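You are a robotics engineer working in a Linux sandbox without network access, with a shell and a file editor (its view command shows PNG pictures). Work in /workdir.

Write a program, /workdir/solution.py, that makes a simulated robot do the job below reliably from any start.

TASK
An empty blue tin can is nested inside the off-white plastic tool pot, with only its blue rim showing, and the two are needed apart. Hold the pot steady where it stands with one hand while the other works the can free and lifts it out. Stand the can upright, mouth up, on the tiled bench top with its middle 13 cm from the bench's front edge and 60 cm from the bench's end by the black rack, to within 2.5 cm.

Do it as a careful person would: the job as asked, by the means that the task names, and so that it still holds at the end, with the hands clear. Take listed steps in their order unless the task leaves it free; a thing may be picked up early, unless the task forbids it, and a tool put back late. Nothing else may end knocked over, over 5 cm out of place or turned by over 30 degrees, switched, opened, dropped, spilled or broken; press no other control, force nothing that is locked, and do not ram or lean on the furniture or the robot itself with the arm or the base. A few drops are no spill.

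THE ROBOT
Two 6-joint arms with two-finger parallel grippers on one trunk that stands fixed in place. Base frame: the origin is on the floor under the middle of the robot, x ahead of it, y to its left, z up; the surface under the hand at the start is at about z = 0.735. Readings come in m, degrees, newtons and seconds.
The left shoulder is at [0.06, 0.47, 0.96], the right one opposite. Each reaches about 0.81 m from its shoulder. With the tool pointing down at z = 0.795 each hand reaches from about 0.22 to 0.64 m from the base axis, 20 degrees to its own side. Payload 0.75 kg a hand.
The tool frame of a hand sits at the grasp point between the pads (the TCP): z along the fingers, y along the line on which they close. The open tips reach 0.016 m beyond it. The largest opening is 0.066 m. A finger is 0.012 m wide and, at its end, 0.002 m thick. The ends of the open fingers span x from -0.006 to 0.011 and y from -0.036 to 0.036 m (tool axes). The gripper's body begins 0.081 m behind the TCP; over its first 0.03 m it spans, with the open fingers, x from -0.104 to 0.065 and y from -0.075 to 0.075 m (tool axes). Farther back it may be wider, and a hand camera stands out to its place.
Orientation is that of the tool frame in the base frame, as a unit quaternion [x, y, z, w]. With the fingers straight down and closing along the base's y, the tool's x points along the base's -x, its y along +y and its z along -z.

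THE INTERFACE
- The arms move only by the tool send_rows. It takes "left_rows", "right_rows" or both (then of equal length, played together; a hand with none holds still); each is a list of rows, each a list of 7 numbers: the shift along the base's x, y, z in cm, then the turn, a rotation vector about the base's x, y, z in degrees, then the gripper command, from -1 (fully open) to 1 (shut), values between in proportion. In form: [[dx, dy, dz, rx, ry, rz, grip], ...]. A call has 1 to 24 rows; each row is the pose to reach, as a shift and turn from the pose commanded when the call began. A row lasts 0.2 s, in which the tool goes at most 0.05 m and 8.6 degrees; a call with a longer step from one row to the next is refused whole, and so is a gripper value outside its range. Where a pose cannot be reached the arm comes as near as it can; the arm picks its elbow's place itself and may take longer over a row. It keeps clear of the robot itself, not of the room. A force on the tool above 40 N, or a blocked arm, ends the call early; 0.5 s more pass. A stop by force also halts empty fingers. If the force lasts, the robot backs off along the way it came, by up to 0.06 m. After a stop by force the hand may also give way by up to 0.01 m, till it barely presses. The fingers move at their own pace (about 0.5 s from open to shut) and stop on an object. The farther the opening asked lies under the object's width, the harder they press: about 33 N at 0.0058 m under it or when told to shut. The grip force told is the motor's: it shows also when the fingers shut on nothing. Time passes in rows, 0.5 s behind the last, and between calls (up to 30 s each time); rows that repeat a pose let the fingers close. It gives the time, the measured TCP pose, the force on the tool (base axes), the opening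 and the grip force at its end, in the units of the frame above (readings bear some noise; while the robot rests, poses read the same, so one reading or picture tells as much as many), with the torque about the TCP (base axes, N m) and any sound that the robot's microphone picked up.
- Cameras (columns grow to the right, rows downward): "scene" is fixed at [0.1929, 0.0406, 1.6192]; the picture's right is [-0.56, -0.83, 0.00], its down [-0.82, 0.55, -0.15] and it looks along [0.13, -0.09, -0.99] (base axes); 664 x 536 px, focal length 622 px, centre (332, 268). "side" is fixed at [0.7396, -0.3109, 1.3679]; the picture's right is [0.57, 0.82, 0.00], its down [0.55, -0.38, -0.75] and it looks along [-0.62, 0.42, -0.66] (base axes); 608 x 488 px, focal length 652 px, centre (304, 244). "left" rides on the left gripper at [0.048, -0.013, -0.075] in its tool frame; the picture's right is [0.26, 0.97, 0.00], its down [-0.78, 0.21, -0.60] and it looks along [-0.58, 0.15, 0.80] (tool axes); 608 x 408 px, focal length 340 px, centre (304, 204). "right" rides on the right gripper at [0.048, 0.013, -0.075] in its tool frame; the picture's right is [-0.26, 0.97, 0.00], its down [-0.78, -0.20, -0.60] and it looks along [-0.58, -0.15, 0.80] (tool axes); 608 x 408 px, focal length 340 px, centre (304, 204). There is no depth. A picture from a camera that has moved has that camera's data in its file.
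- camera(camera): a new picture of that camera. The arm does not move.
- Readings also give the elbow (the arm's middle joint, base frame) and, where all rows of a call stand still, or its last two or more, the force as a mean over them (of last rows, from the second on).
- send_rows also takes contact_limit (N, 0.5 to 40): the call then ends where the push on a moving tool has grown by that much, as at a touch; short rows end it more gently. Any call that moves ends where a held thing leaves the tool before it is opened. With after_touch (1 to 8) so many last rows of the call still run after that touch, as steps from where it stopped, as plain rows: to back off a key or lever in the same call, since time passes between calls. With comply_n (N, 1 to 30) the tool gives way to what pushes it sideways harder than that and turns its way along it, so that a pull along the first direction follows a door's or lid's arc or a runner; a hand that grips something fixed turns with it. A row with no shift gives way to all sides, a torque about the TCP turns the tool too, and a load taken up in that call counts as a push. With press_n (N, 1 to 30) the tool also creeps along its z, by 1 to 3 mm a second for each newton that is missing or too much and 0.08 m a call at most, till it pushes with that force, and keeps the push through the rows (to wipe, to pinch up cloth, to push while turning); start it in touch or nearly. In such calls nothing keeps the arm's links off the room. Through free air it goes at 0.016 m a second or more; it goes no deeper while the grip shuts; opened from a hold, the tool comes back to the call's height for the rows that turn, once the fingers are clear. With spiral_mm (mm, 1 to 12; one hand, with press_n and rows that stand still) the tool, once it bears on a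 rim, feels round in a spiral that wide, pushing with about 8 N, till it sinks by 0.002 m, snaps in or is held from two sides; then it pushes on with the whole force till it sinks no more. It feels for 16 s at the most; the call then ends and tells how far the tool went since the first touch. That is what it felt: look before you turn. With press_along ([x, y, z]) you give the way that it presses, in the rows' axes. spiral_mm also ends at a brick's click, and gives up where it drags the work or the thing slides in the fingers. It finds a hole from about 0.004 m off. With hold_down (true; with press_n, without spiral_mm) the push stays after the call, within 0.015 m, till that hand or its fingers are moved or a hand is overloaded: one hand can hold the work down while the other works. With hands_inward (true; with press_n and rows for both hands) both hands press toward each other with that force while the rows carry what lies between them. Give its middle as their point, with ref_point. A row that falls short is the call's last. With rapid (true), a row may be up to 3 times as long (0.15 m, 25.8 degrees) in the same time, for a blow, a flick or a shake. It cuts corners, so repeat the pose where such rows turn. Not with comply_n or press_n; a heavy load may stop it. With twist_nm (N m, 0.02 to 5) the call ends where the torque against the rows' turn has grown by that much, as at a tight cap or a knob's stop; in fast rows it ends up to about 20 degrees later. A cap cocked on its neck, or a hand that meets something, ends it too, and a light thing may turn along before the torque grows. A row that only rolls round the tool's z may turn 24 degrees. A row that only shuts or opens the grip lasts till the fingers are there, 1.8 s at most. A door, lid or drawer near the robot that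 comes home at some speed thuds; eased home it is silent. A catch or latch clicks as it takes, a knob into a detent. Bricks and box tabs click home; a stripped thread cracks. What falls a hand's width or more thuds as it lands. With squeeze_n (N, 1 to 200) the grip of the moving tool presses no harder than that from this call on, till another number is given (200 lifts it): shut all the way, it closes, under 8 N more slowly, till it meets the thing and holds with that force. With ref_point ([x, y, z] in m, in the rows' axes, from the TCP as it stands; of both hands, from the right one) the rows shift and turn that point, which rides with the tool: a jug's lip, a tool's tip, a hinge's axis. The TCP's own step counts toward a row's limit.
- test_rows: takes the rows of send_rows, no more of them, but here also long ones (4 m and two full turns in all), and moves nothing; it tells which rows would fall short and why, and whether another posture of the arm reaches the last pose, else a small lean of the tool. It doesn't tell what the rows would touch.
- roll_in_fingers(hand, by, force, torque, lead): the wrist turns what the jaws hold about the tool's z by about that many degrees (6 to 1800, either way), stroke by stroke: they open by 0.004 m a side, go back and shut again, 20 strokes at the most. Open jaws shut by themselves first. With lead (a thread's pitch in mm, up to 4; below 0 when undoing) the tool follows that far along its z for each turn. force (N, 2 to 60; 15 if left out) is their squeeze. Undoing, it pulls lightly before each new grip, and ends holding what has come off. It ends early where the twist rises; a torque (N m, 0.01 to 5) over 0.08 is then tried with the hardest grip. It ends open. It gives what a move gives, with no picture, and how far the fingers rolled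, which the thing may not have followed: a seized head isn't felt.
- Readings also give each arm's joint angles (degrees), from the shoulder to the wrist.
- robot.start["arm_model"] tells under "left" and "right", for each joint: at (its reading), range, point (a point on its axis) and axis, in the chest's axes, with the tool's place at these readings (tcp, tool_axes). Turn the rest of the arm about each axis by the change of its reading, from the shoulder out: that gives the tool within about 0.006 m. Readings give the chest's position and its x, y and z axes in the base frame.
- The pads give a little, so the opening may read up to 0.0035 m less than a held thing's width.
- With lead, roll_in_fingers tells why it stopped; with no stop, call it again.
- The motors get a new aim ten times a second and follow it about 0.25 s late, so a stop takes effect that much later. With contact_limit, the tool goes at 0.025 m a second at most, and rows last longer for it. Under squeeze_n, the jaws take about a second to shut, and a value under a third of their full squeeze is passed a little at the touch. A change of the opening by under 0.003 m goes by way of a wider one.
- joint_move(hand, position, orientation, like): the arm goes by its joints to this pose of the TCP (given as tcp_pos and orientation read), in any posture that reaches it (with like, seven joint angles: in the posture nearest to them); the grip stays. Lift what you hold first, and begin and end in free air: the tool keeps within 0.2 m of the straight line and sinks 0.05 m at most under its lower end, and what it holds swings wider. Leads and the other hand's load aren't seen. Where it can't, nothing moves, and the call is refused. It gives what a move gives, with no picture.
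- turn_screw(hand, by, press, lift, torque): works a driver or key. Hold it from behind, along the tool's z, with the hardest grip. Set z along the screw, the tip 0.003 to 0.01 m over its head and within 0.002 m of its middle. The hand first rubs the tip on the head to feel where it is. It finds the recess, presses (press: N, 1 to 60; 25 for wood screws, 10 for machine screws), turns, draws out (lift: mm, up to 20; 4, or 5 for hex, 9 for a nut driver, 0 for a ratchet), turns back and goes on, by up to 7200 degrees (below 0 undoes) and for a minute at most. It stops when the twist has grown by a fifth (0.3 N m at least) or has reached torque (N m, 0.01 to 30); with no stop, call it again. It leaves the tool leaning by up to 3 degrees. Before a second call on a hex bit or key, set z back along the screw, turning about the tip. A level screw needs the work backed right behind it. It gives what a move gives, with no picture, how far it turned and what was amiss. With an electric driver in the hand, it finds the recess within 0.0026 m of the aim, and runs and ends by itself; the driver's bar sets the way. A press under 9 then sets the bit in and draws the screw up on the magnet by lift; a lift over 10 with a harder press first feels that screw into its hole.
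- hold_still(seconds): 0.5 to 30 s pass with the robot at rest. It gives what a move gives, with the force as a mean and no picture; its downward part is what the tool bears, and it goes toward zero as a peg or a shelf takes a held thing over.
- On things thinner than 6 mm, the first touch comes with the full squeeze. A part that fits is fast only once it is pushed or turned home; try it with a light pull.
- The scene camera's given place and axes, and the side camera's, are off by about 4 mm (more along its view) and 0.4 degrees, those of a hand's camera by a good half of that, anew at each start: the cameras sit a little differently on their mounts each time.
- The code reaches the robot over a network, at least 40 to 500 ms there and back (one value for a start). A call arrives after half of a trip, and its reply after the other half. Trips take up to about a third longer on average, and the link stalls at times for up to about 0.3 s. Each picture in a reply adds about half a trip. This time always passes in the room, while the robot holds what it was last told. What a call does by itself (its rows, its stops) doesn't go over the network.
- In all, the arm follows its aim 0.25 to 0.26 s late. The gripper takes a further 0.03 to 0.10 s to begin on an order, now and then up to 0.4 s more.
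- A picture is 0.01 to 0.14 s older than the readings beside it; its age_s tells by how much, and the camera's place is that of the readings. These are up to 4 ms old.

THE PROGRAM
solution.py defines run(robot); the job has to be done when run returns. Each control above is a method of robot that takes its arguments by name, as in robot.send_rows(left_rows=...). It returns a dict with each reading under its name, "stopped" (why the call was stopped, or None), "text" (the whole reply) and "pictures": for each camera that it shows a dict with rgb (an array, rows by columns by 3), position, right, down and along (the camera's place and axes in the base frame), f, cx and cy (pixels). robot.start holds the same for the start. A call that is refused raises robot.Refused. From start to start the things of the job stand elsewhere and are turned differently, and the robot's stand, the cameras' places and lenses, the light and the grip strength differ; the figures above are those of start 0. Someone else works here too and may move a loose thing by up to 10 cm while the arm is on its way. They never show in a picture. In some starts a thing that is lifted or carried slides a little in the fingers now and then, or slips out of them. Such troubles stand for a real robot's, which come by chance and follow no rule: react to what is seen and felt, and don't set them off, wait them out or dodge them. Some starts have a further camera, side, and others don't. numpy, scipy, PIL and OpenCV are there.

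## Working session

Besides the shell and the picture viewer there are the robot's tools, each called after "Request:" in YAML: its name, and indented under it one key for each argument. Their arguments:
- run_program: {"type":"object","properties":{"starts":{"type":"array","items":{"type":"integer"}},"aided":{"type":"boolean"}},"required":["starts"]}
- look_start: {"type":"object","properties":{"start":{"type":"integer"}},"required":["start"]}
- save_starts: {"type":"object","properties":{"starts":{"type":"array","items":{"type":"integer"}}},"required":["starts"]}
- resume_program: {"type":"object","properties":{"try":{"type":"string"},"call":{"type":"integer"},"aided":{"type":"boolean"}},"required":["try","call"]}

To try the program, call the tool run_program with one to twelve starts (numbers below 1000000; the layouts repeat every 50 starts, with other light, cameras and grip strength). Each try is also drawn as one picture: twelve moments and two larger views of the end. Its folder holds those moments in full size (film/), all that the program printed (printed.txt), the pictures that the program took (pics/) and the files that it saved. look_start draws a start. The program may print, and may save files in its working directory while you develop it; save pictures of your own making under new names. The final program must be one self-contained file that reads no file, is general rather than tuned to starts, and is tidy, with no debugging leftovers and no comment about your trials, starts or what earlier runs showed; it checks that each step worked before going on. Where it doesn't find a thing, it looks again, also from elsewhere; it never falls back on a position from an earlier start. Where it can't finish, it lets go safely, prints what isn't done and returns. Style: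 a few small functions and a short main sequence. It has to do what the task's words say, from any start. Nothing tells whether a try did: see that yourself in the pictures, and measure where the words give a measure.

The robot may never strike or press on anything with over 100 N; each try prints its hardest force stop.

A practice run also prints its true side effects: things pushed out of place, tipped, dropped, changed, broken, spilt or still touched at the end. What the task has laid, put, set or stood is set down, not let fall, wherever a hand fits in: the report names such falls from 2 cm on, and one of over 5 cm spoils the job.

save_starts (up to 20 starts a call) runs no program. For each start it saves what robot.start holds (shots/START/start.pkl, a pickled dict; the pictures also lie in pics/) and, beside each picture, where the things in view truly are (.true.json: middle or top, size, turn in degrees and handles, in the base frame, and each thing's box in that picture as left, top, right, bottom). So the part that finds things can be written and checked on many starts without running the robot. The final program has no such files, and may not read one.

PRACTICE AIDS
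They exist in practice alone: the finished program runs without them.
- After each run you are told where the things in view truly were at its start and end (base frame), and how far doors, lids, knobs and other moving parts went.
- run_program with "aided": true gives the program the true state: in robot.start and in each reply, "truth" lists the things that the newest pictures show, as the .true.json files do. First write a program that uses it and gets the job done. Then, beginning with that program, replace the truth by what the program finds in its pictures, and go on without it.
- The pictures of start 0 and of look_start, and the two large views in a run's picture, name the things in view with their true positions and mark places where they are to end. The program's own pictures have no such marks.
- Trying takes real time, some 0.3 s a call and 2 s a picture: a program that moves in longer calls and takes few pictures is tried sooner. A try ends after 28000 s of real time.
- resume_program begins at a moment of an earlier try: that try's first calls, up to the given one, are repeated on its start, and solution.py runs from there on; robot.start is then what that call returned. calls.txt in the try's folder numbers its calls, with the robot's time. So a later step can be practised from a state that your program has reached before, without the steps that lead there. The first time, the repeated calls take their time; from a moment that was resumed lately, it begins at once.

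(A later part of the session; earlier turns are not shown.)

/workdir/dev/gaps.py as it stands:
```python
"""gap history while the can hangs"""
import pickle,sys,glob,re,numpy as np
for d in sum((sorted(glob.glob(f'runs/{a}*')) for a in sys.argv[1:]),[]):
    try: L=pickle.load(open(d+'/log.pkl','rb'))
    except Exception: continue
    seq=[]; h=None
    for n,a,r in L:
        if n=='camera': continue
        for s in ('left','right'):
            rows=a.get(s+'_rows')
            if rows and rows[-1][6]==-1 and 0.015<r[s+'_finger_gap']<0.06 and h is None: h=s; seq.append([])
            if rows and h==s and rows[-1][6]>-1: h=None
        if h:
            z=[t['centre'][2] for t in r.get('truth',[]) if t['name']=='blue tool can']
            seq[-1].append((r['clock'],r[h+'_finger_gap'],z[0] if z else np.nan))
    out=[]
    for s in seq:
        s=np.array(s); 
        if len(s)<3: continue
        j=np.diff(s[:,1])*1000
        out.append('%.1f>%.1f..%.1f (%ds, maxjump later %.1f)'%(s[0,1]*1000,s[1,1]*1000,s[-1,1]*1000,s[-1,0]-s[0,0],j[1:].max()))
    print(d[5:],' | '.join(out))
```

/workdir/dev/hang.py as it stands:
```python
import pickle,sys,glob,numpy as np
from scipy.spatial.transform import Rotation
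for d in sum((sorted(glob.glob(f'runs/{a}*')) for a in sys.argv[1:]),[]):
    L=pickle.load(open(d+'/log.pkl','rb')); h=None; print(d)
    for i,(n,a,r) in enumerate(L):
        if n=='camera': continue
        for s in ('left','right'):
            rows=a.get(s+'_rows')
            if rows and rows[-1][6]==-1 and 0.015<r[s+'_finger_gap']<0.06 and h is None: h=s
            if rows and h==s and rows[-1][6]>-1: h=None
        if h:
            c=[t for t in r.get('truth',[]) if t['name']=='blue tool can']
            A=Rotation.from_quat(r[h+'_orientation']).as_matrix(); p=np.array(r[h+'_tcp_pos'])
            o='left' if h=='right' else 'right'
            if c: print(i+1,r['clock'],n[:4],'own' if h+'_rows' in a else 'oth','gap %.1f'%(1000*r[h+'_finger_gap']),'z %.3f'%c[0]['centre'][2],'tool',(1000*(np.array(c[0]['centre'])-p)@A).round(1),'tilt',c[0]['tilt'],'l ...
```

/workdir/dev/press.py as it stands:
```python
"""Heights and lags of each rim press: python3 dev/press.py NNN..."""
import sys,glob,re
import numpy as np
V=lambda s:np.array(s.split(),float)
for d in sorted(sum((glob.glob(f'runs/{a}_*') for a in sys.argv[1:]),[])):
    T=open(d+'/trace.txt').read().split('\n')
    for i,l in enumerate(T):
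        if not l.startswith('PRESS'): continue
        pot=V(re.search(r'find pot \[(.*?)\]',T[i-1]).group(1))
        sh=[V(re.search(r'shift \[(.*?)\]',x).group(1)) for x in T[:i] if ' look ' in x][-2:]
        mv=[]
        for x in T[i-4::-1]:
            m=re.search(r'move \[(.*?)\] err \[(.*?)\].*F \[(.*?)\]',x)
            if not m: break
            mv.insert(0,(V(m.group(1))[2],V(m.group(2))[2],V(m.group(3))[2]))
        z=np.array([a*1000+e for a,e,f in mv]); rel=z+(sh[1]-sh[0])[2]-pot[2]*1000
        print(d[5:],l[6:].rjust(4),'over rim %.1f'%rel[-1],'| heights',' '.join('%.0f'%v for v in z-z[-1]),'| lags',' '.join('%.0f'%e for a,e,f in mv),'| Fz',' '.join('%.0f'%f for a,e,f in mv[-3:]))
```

```bash
cd /workdir; python3 dev/gaps.py 044; python3 dev/hang.py 044_start385 | head -16; grep -v "mouth\| look " runs/044_start385/trace.txt | awk '/L jump.*lean 3/{f=1} f' | head -26 | cut -c1-200; echo; python3 dev/hang.py 044_start135 | head -14
```

```text
044_start135 31.0>39.2..66.0 (44s, maxjump later 18.2) | 29.6>30.4..30.8 (17s, maxjump later 0.2)
044_start29 29.4>39.6..39.9 (48s, maxjump later 0.3)
044_start303 32.0>36.2..36.7 (17s, maxjump later 0.3) | 28.5>40.0..40.3 (45s, maxjump later 0.3) | 33.8>35.2..35.5 (16s, maxjump later 0.3)
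044_start335 34.8>39.3..39.5 (43s, maxjump later 0.2)
044_start344 33.1>39.4..39.6 (17s, maxjump later 0.2) | 32.4>33.6..35.5 (45s, maxjump later 0.3) | 30.7>33.6..33.6 (21s, maxjump later 0.0)
044_start35 34.0>39.3..40.0 (49s, maxjump later 0.3)
044_start379 33.0>39.8..39.9 (43s, maxjump later 0.1)
044_start385 33.5>40.0..65.9 (33s, maxjump later 25.4)
044_start435 34.0>39.2..39.8 (41s, maxjump later 0.2)
044_start459 27.2>27.7..28.8 (17s, maxjump later 0.7) | 29.0>30.2..31.4 (46s, maxjump later 0.2) | 40.6>57.1..57.4 (20s, maxjump later 0.2)
044_start495 26.5>30.0..30.7 (20s, maxjump later 0.5) | 24.8>28.8..29.7 (17s, maxjump later 0.3) | 26.5>28.5..29.3 (41s, maxjump later 0.3) | 40.5>56.5..57.5 (19s, maxjump later 0.5)
044_start610 30.5>30.7..31.4 (21s, maxjump later 0.5) | 30.7>32.9..34.3 (48s, maxjump later 0.3) | 43.7>54.5..57.8 (24s, maxjump later 2.9)
runs/044_start385
46 94.3 send own gap 33.5 z 0.794 tool [-31.9   3.3  36.7] tilt 0 lean 34.0 roll -0.9 holder z 0.8688
48 98.2 send own gap 40.0 z 0.798 tool [-31.7   2.2  40.5] tilt 3 lean 37.9 roll -0.5 holder z 0.8697
49 100.7 send own gap 40.2 z 0.829 tool [-31.4   2.2  40.9] tilt 3 lean 36.7 roll -1.4 holder z 0.8682
50 103.6 send own gap 40.2 z 0.869 tool [-30.6   2.7  41.5] tilt 5 lean 39.1 roll -1.8 holder z 0.8681
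51 107.5 send own gap 40.2 z 0.955 tool [-31.3   1.8  41. ] tilt 10 lean 43.3 roll -2.2 holder z 0.8681
52 109.8 send oth gap 40.2 z 0.957 tool [-30.9   2.4  40.6] tilt 10 lean 43.4 roll -2.3 holder z 0.8814
53 112.5 send oth gap 40.2 z 0.958 tool [-31.    2.4  41.1] tilt 10 lean 43.5 roll -2.3 holder z 0.9568
54 114.4 send oth gap 40.2 z 0.959 tool [-31.3   2.8  41. ] tilt 10 lean 43.6 roll -2.4 holder z 0.9571
55 117.6 join oth gap 40.2 z 0.960 tool [-31.4   2.2  41.6] tilt 10 lean 43.7 roll -2.4 holder z 1.0878
56 120.9 send own gap 40.2 z 0.958 tool [-31.2   4.2  41.2] tilt 0 lean 33.3 roll -1.7 holder z 1.0892
57 125.1 send own gap 40.5 z 0.824 tool [-30.6   3.8  43.1] tilt 1 lean 32.7 roll -1.3 holder z 1.0908
58 128.0 send own gap 65.9 z 0.769 tool [ 72.8  59.5 174.7] tilt 90 lean 33.8 roll -2.0 holder z 1.0912
 38 t73 L jump [0.5506 0.0339 0.9702] err [-1.4  3.6  9.3] q [ 37.3  42.4   0.   47.3  16.1  58.6 150.3] lean 35
 39 t73 L find can [0.5601 0.0135 0.8447] score 0.89 moved [ 0.3 -2.9 -1.2]
 40 t78 L move [0.5583 0.0171 0.9059] err [-1.9 -0.9 -4.9] [0.1 0.5 0. ] F [-20.9  16.8   0.8] gap 0.0659 | pot [0.557, 0.02, 0.798] y-45.0 t0; can [0.561, 0.016, 0.794] y-45.0 t0;
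 41 t78 L find can [0.5593 0.0141 0.8473] score 0.97 moved [-0.9  0.6  2.7]
 42 t78 L find pot [0.5559 0.0181 0.8605] score 0.83 moved [-3.3  3.9  0.5]
 43 t83 L set_gap 0.005 at [0.5556 0.0168 0.9014] F [-12.9  10.1   0.1] gap 0.0054 | pot [0.557, 0.02, 0.798] y-45.0 t0; can [0.561, 0.016, 0.794] y-45.0 t0;
 44 t86 L move [0.561  0.0095 0.8726] err [-1.1 -0.9 -0. ] [-0.2  0.4  0.3] F [-19.8  17.    2.1] gap 0.0054 | pot [0.558, 0.02, 0.798] y-45.0 t0; can [0.561, 0.016, 0.794] y-45.0 t0;
 45 t88 L move [0.5646 0.0026 0.8416] err [1.  0.6 1.1] [-0.2  0.1  0.2] F [-7.4  6.5  4.3] gap 0.0054 | pot [0.558, 0.02, 0.798] y-45.0 t0; can [0.561, 0.016, 0.794] y-45.0 t0;
 46 t94 L set_gap 0.066 at [0.5684 0.0045 0.8496] F [-10.7   8.9   3.6] gap 0.0335 | pot [0.56, 0.017, 0.798] y-47.0 t0; can [0.565, 0.011, 0.794] y-49.0 t0;
     held [ 0.5 -5.9  1.2]
     drift 2.1
 48 t98 L move [0.5629 0.0206 0.865 ] err [-3.  -3.5 -9.9] [-0.1  1.1  0.6] F [ 24.1 -21.8  -4.7] gap 0.04 | pot [0.559, 0.021, 0.8] y-46.0 t3; can [0.559, 0.018, 0.798] y-47.0 t3;
     drift 5.5
 49 t101 L move [0.5604 0.0253 0.897 ] err [ -1.    3.8 -10.7] [ 1.2  0.6 -0.4] F [  1.1  -2.4 -10.8] gap 0.0402 | pot [0.559, 0.023, 0.798] y-44.0 t0; can [0.559, 0.031, 0.829] y-48.0 t3;
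     drift 3.4
 50 t104 L move [0.559  0.0282 0.9269] err [ 3.2  3.8 -0.7] [ 0.2 -0.3 -0.2] F [ 9. -8. -9.] gap 0.0402 | pot [0.559, 0.023, 0.798] y-44.0 t0; can [0.563, 0.031, 0.869] y-48.0 t5;
     drift 3.3
 51 t108 L move [0.5532 0.0392 1.0105] err [-0.4 -0.2  1.5] [ 0.4 -0.7 -0.4] F [ 7.8 -6.6 -8.2] gap 0.0402 | pot [0.559, 0.023, 0.798] y-44.0 t0; can [0.556, 0.036, 0.955] y-48.0 t10;
 52 t110 R move [ 0.5167 -0.0027  0.8805] err [ 0.  -0.4  0.7] [0.  0.1 0.2] F [ 11.5  12.8 -11.4] gap 0.0 | pot [0.558, 0.023, 0.798] y-43.0 t0; can [0.556, 0.036, 0.957] y-48.0 t10;
 53 t112 R move [ 0.4691 -0.0294  0.9534] err [-0.2 -0.   3.2] [ 0.1 -0.1 -0.2] F [11.5 13.5 -6. ] gap 0.0 | pot [0.558, 0.023, 0.798] y-43.0 t0; can [0.556, 0.036, 0.958] y-48.0 t10;
 54 t114 R set_gap 0.066 at [ 0.4687 -0.0292  0.9569] F [ 0.  -0.8  1.1] gap 0.0659 | pot [0.558, 0.023, 0.798] y-43.0 t0; can [0.556, 0.036, 0.959] y-48.0 t10;
 55 t118 R jump [ 0.34 -0.47  1.09] err [-1.1 -0.2 -2.2] q [  0.1 -14.7   0.  100.5  -0.2  94.7  89.7] lean 0
 56 t121 L move [0.4548 0.0726 1.0128] err [-2.4 -0.9  2.7] [-0.3 -0.3 -0.1] F [ 17.2 -14.   -2.1] gap 0.0402 | pot [0.558, 0.023, 0.798] y-43.0 t0; can [0.449, 0.075, 0.958] y-44.0 t0;
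 57 t125 L move [0.4548 0.0726 0.8828] err [ 0.   0.9 -0.1] [ 0.1  0.4 -0.2] F [-3.   2.2  2.4] gap 0.0405 | pot [0.558, 0.023, 0.798] y-43.0 t0; can [0.452, 0.076, 0.824] y-43.0 t1;
 58 t128 L move [0.3913 0.105  0.875 ] err [ 2.1 -1.9  6.5] [-0.5 -0.8  0.2] F [ 11.7 -11.1  -4. ] gap 0.0659 | pot [0.56, 0.021, 0.798] y-41.0 t0; can [0.428, -0.059, 0.769] y22.0 t90;
Setback: the can slipped off the fingers

runs/044_start135
46 78.4 send own gap 31.0 z 0.794 tool [-32.5   3.3  35. ] tilt 1 lean 33.5 roll -0.7 holder z 0.868
48 81.7 send own gap 39.2 z 0.797 tool [-32.8   0.5  39.8] tilt 3 lean 38.6 roll 0.3 holder z 0.8685
49 83.8 send own gap 39.2 z 0.821 tool [-32.5   0.6  40.5] tilt 2 lean 37.5 roll 0.6 holder z 0.8684
50 85.7 send own gap 40.0 z 0.837 tool [-33.   2.  40.] tilt 3 lean 38.5 roll -0.2 holder z 0.8684
51 87.5 send own gap 40.0 z 0.871 tool [-32.2   2.6  40.5] tilt 6 lean 40.1 roll -0.9 holder z 0.8684
52 90.7 send own gap 40.0 z 0.953 tool [-31.6   3.3  41.5] tilt 11 lean 43.6 roll -0.3 holder z 0.8684
53 92.6 send oth gap 40.0 z 0.954 tool [-31.4   2.7  41.9] tilt 11 lean 43.8 roll -0.3 holder z 0.8837
54 95.1 send oth gap 40.0 z 0.956 tool [-31.1   3.1  41.5] tilt 11 lean 43.9 roll -0.4 holder z 0.9557
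55 97.1 send oth gap 40.0 z 0.957 tool [-31.    3.   41.5] tilt 11 lean 44.0 roll -0.5 holder z 0.9561
56 100.0 join oth gap 40.0 z 0.958 tool [-31.7   3.1  41.9] tilt 11 lean 44.1 roll -0.5 holder z 1.0884
57 102.8 send own gap 40.0 z 0.960 tool [-31.2   4.9  41.9] tilt 2 lean 34.1 roll -1.2 holder z 1.0896
58 106.7 send own gap 40.2 z 0.823 tool [-31.1   4.3  42.9] tilt 2 lean 33.1 roll -0.4 holder z 1.0908
59 109.5 send own gap 40.2 z 0.814 tool [-30.7   3.7  43.8] tilt 2 lean 33.3 roll -0.4 holder z 1.0912
```

```bash
cd /workdir; grep -v "mouth\| look " runs/044_start495/trace.txt | grep -B13 -m1 "Setback" | cut -c1-200; python3 dev/press.py 044 | grep -E "495|344|459|610|303"
```

```text
 68 t121 L move [ 0.5371 -0.1086  0.8631] err [ 0.8 -0.5  4.6] [-0.3 -0.1  0.1] F [-8.  12.5  6.9] gap 0.0 | pot [0.572, -0.137, 0.798] y-35.0 t0; can [0.571, -0.135, 0.794] y-38.0 t0;
 69 t123 L move [ 0.5371 -0.1086  0.8591] err [ 1.3 -0.9  8.4] [-0.7 -0.7 -0.3] F [ 0.9 -4.7  4.4] gap 0.0 | pot [0.572, -0.137, 0.798] y-35.0 t0; can [0.571, -0.135, 0.794] y-38.0 t0;
 70 t125 L move [ 0.5371 -0.1086  0.8551] err [ 1.3 -0.8 12.4] [-0.2 -1.  -0.3] F [-6.7 12.4 10.2] gap 0.0 | pot [0.572, -0.137, 0.798] y-35.0 t0; can [0.571, -0.135, 0.794] y-38.0 t0;
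 71 t125 L find pot [ 0.5772 -0.1372  0.8592] score 0.81 moved [0.2 0.1 0.1]
PRESS -1.0
 72 t128 R jump [ 0.5638 -0.154   0.9678] err [-2.3 -3.6  9.2] q [ 28.9  34.2   0.   58.6   9.9  65.9 153.3] lean 23
 73 t128 R find can [ 0.5768 -0.133   0.8449] score 0.92 moved [-1.8  1.5  0.7]
 74 t132 R move [ 0.5715 -0.14    0.9055] err [-1.5  1.1 -4.2] [-0.3  0.3 -0.2] F [5.1 2.3 4.9] gap 0.0658 | pot [0.572, -0.137, 0.798] y-35.0 t0; can [0.571, -0.135, 0.794] y-38.0 t0;
 75 t132 R find can [ 0.5767 -0.1337  0.8473] score 0.94 moved [-0.1 -0.7  2.4]
 76 t132 R find pot [ 0.5775 -0.1357  0.8598] score 0.85 moved [ 0.8 -2.  -0.2]
 77 t137 R set_gap 0.005 at [ 0.5695 -0.1381  0.8996] F [3.3 1.9 4.2] gap 0.0047 | pot [0.572, -0.137, 0.798] y-35.0 t0; can [0.571, -0.135, 0.794] y-38.0 t0;
 78 t139 R move [ 0.5777 -0.1341  0.8719] err [ 0.7 -0.4  2.1] [ 0.  -0.1 -0.1] F [-18.  -10.4   1.9] gap 0.0047 | pot [0.572, -0.137, 0.798] y-35.0 t0; can [0.571, -0.135, 0.794] y-38.0 t0;
 79 t141 R move [ 0.5824 -0.1279  0.8409] err [2.3 0.8 9.2] [ 0.5 -0.8  0.2] F [-18.1 -13.7   9. ] gap 0.0047 | pot [0.572, -0.137, 0.798] y-35.0 t0; can [0.571, -0.135, 0.794] y-39.0 t0;
Setback: the fingers do not get into the can
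044_start303  1.0 over rim 6.2 | heights 14 6 -0 -0 0 | lags 2 2 -0 4 8 | Fz 4 10 9
044_start344 -2.0 over rim 7.6 | heights 15 12 16 0 3 -0 -1 0 | lags 4 0 12 0 8 8 12 16 | Fz 6 3 4
044_start344  0.5 over rim 6.4 | heights 12 1 7 6 0 0 0 | lags -0 -7 -1 6 4 8 12 | Fz 8 8 5
044_start459 -2.0 over rim 9.5 | heights 8 5 2 0 0 | lags -1 4 6 7 11 | Fz -3 -0 4
044_start495  4.0 over rim 7.4 | heights 9 8 0 0 0 | lags 0 -1 -1 3 7 | Fz 3 9 9
044_start495 -2.5 over rim 8.0 | heights -0 6 1 -0 0 | lags -12 -2 1 4 8 | Fz 6 4 8
044_start495 -1.0 over rim 8.1 | heights 9 5 6 8 0 0 0 | lags -3 -3 -1 8 5 8 12 | Fz 7 4 10
044_start495  3.0 over rim 7.1 | heights 10 7 2 -0 0 0 | lags 1 -2 0 2 6 10 | Fz 7 9 9
044_start495 -2.0 over rim 7.8 | heights 17 9 -0 -0 0 | lags 5 1 -0 4 8 | Fz 5 11 8
044_start495 -1.0 over rim 7.8 | heights 6 10 11 1 0 0 | lags -6 2 3 1 4 8 | Fz 6 9 11
044_start495  2.0 over rim 8.3 | heights 6 3 0 0 0 | lags -3 2 3 7 11 | Fz 8 6 11
044_start610 -3.5 over rim 11.4 | heights 10 0 0 0 | lags 2 -0 4 8 | Fz 7 8 6
044_start610  0.0 over rim 10.1 | heights 2 7 9 11 2 3 1 1 0 | lags -11 -2 -1 9 4 10 11 16 19 | Fz 12 11 8
```

```bash
cd /workdir; ls; ls dev; cat dev/p3.py
```

```text
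__pycache__
dev
pics
runs
shots
solution.py
start0
a.png
apex.py
arm.py
base.py
build.sh
collect.py
debug.py
e1.py
e2.py
e20.py
e3.py
e4.py
e5.py
e6.py
f1.py
faults.py
final.sh
final_039.py
gaps.py
gaps2.py
grip.py
grip2.py
grip_show.py
hang.py
joints.py
k1.py
k2.py
lag.py
lay.py
leads.npy
leans.py
lift.py
lift2.py
meas.py
mosaic.npy
mosaic.py
ortho.png
ortho.py
p1.py
p1_old.py
p2.py
p2_016.py
p2_old.py
p3.py
p3_016.py
p3_old.py
pr.py
press.py
probe.py
probe_show.py
q.sh
res.py
resume_head.py
shallow.py
sheet.py
sheet_scene.png
sheet_side.png
show.py
stops.py
sweep.py
t1.py
t10.py
t11.py
t12.py
t13.py
t14.py
t15.py
t16.py
t17.py
t18.py
t19.py
t2.py
t3.py
t4.py
t5.py
t6.py
t7.py
t8.py
t9.py
tips.py
tips2.py
tmp.png
v021
v027
v028
v036
v041
vis.py


# The steps of the job


def fixed_views(robot):
    for name in ("scene", "side"):
        if name in robot.start["pictures"]:
            yield View(robot.camera(camera=name)["pictures"][name])


def find_bench(robot):
    for view in itertools.chain(fixed_views(robot), fixed_views(robot)):
        bench = fit_bench(view)
        if bench:
            return bench
    raise Setback("the bench was not found")


def find_goal(left):
    """Pans along the bench toward the rack, so that its end shows in several pictures, and measures off the goal."""
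    bench, ends = left.bench, []
    for along, into, swing, lean in LOOKOUTS:
        go = left.move if left.shift.any() else left.jump
        go(left.shoulder + np.array([along, into]) @ bench.axes + 0.2 * UP, hand_axes(bench.yaw + swing, lean))
        view = left.look()
        end = fit_end(view, bench) if view.registered else None
        if end is not None:
            ends.append(end)
    left.park()
    print("     ENDS", (np.array(ends) * 1000).round(0))  #DBG
    agreed = [end for end in ends if sum(abs(end - other) < 0.012 for other in ends) > 1]
    require(agreed, "the bench's end was not found")
    end = np.median([end for end in agreed if end < min(agreed) + 0.02])
    return bench.point(end + FROM_END, bench.front + FROM_FRONT, CAN.top)


def locate(right, goal, vessel):
    """The middle of a standing vessel's mouth, from the fixed cameras or else from the right hand."""
    along, into = right.bench.axes

    def hand_views():
        for distance in (0.1, 0.3, 0.0):
            lookout = goal + distance * along - 0.08 * into + 0.22 * UP
            right.jump(lookout, hand_axes(bearing(lookout - right.shoulder) + 0.35, 0.6))
            view = right.look()
            right.park()
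            yield view

    near = np.r_[(goal + 0.18 * along)[:2], vessel.top]
    for view in itertools.chain(fixed_views(right.robot), hand_views()):
        middle = find_mouth(view, vessel.radius, near, 0.33)
        if middle is not None:
            return middle
    raise Setback(f"the {vessel.name} is not to be seen standing")


def on_bench(place):
    return np.r_[place[:2], BENCH_Z]


def press_rim(arm, pot, place, axes):
    """Presses on the rim, anew until the fingers are seen to lie safely on it yet clear of the can's way."""
    azimuth = bearing(axes[:, 2])
    for allowed in (0.002, 0.002, 0.003, 0.005):
        arm.settle(place + 0.008 * UP, axes, within=0.002)
        arm.bear_down(place, axes, above=0.0)
        pot = arm.find(POT, pot, 0.015)
        short = fingers_from_middle(arm.view, pot, azimuth) - 0.022
        print("PRESS", round(short * 1000, 1))  #DBG
        if abs(short) <= allowed:
            return pot
        place = arm.pose()[0] + short * heading(azimuth)
        arm.move(arm.pose()[0] + 0.012 * UP, axes, step=0.006)
    raise Setback("the fingers do not come to lie well on the pot's rim")


def hold_pot(arm, pot):
    """Presses the pot down with the shut fingers on the near side of its rim; returns where it stands."""
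    straight = bearing(pot - arm.shoulder)
    azimuth = straight + np.copysign(np.radians(15), arm.bench.yaw - straight)
    axes = hand_axes(azimuth, np.radians(65))
    offset = -0.039 * heading(azimuth) - axes @ [-0.004, 0.0, 0.016]
    arm.jump(pot + offset - 0.03 * heading(azimuth) + 0.11 * UP, axes)
    pot = arm.find(POT, pot, 0.1)
    for height in (0.045, 0.022):
        arm.settle(pot + offset + height * UP, axes)
        pot = arm.find(POT, pot, 0.02)
    arm.set_gap(0.0)
    return press_rim(arm, pot, pot + offset, axes)


def grip_pose(vessel, mouth, azimuth, lean, above=0.0):
    """The pose in which the leaning, tapered fingers bear evenly on the rim, or one above it on the way in."""
    axes = hand_axes(azimuth, lean)
    forward = 0.4 * vessel.radius * np.tan(lean) - 0.25 * above
    return mouth + forward * heading(azimuth) + vessel.grip_depth * axes[:, 2] + above * UP, axes


def reach_over(arm, vessel, mouth):
    """Brings the hand over a vessel, as steeply as it reaches, for so it holds best; returns mouth, azimuth, lean."""
    azimuth = bearing(mouth - arm.shoulder) - arm.side * np.radians(20)
    for lean in np.radians(np.arange(23, 36)):
        if arm.stretch(*grip_pose(vessel, mouth, azimuth, lean)) < EASY_STRETCH + 0.013:
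            break
    arm.jump(*grip_pose(vessel, mouth, azimuth, lean, above=0.13))
    mouth = arm.find(vessel, mouth, 0.1)
    arm.settle(*grip_pose(vessel, mouth, azimuth, lean, above=0.06 + vessel.grip_depth), within=0.008)
    return arm.find(vessel, mouth, 0.02), azimuth, lean


def spread_inside(arm, vessel, mouth, azimuth, lean):
    """Puts the shut fingers into a vessel's mouth and spreads them."""
    place, axes = grip_pose(vessel, mouth, azimuth, lean)
    arm.set_gap(0.005)
    arm.settle(*grip_pose(vessel, mouth, azimuth, lean, above=0.024 + vessel.grip_depth), step=0.008, within=0.003)
    arm.move(place, axes, step=0.006, free=False)
    require(arm.pose()[0][2] < place[2] + 0.007, f"the fingers do not get into the {vessel.name}")
    arm.set_gap(OPEN)
    arm.load = Load(arm, vessel, mouth + (arm.pose()[0] - place) * [1, 1, 0], azimuth, lean)
    require(0.012 < arm.load.gap < 0.056, f"the fingers have no good hold of the {vessel.name}")
    arm.load.look()
    return arm.load


def take_nested(arm, can):
    """Grips the can a little toward the pot's middle, to spare the pot's rim; returns the load and the pot."""
    can, azimuth, lean = reach_over(arm, CAN, can)
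    pot = arm.find(POT, np.r_[can[:2], POT.top], 0.015)
    across = heading(azimuth + np.pi / 2)
    return spread_inside(arm, CAN, can + 0.6 * ((pot - can) @ across) * across, azimuth, lean), pot


def stand(load, spot):
    """Brings the load low over the spot, looks how it hangs there and sets it down."""
    load.carry(on_bench(spot) + 0.022 * UP)
    load.look()
    load.carry(on_bench(spot) + 0.016 * UP, within=0.004)
    load.set_down(on_bench(spot))


def slide_pot(load, pot, slide):
    """Slides the pot over the bench by the can inside it."""
    for place in (pot, pot + slide + 0.009 * heading(bearing(slide)), pot + slide):
        load.carry(load.centred(on_bench(place) + 0.014 * UP, 1.0), step=0.006, within=0.004)
    load.set_down(load.foot() - 0.01 * UP, above=0.006)


def work_free(load, pot, holder):
    """Lifts the can out of the pot, keeping it away from the holding fingers, and more so where it rubs on them."""
    away = heading(bearing(holder.pose()[1][:, 2]))
    foot = on_bench(pot) + 0.005 * away + 0.003 * heading(load.azimuth)
    for height, share_inside in ((0.018, 1.0), (0.045, 0.75), (0.075, 0.5), (CARRY_HEIGHT, 0.0)):
        drift = np.linalg.norm(load.arm.reply[f"{holder.name}_tcp_pos"] - holder.reading("tcp_pos"))
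        print("     drift", round(drift * 1000, 1))  #DBG
        require(drift < 0.006, "the holding fingers slid off the pot")
        for _ in range(4):
            load.arm.move(*load.hand_pose(load.centred(foot + height * UP, share_inside)), step=0.008)
            lag = BENCH_Z + height - load.foot()[2]
            if lag < 0.015:
                break
            print("RUBS", lag)  #DBG
            foot += 0.003 * away
        require(load.held(), "the can slipped off the fingers")
        require(lag < 0.015, "the can does not come free")


def carry_over(load, *places):
    """Carries the load high over these places and lowers it at the last."""
    for place in places:
        load.carry(on_bench(place) + CARRY_HEIGHT * UP)
    load.carry(on_bench(places[-1]) + 0.03 * UP)


def move_can_out(taker, holder, pot, can, spot):
    """Holds the pot, lifts the can out of it and stands it on the spot."""
    held = hold_pot(holder, pot)
    load, pot = take_nested(taker, can + held - pot)
    work_free(load, pot, holder)
    holder.park()
    load.azimuth = bearing(spot - taker.shoulder) - taker.side * np.radians(10)  # as straight as the wrist can roll
    clear = pot + (spot - pot) * min(1, 0.115 / apart(spot, pot))
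    if not attempt(taker.robot, carry_over, load, clear):
        carry_over(load, load.foot(), spot)  # it may have caught on the pot: up again, and farther
    stand(load, spot)


def shift(arm, vessel, mouth, spot):
    """Lifts a standing vessel just clear of the bench and stands it on the spot."""
    load = spread_inside(arm, vessel, *reach_over(arm, vessel, mouth))
    load.carry(load.foot() + 0.022 * UP, step=0.006)
    stand(load, spot)


def clear_away(arms):
    """Sets down whatever is held, where it is, and parks both hands."""
    for arm in arms:
        if arm.load and arm.load.held():
            foot = arm.load.foot()
            arm.load.set_down(on_bench(foot), above=foot[2] - BENCH_Z)
        elif arm.load:
            arm.load.let_go()
    for arm in arms:
        arm.park()


def nearest_first(arms, place):
    return sorted(arms, key=lambda arm: apart(place, arm.shoulder))


def separate(taker, holder, pot, can, spot, job):
    """Takes the can out; a pot that is beyond the holding hand's reach, or on the can's place, is slid first."""
    too_far, room = apart(pot, holder.shoulder) - job.reach, apart(pot, job.goal)
    if too_far > 0.01:
        slide = (too_far + 0.02) * heading(bearing(holder.shoulder - pot))
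        load, pot = take_nested(taker, can)
        job.home = pot if job.home is None else job.home
        slide_pot(load, pot, slide)
    elif room < 0.087:
        slide = (0.1 - room) * heading(bearing(pot - job.goal))
        slide_pot(*take_nested(taker, can), slide)
    else:
        job.reach -= 0.02  # should this go wrong at long reach, the pot is brought nearer
        move_can_out(taker, holder, pot, can, spot)


def advance(left, right, job):
    """Looks at how things stand and does the next step; job.undone names it, or is None when none is left."""
    if job.goal is None:
        left.bench = right.bench = find_bench(left.robot)
        job.goal = find_goal(left)
    pot, can = locate(right, job.goal, POT), locate(right, job.goal, CAN)
    taker, holder = nearest_first((left, right), can)
    spot = job.goal + np.clip(0.105 - apart(pot, job.goal), 0, 0.008) * heading(bearing(job.goal - pot))
    if apart(pot, can) < 0.04:
        job.undone = "the can has not been stood at its place outside the pot"
        separate(taker, holder, pot, can, spot, job)
    elif apart(can, job.goal) > 0.015:
        job.undone = "the can is out of the pot, but not at its place"
        shift(taker, CAN, can, spot)
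    elif job.home is not None and apart(pot, job.home) > 0.015:
        job.undone = "the pot is not back where it stood"
        shift(nearest_first((left, right), pot)[0], POT, pot, job.home)
    else:
        job.undone = None


def attempt(robot, step, *arguments):
    try:
        step(*arguments)
    except (Setback, robot.Refused) as trouble:
        print(f"Setback: {trouble}")
        return False
    return True


def run(robot):
    arms = Arm(robot, "left"), Arm(robot, "right")
    job = SimpleNamespace(goal=None, home=None, reach=HOLDING_REACH, undone="the can is still in the pot")
    for _ in range(8):
        if job.undone and attempt(robot, clear_away, arms):
            attempt(robot, advance, *arms, job)
    attempt(robot, clear_away, arms)
    print(f"Not done: {job.undone}." if job.undone else "Done: the can stands at its place, apart from the pot.")
```

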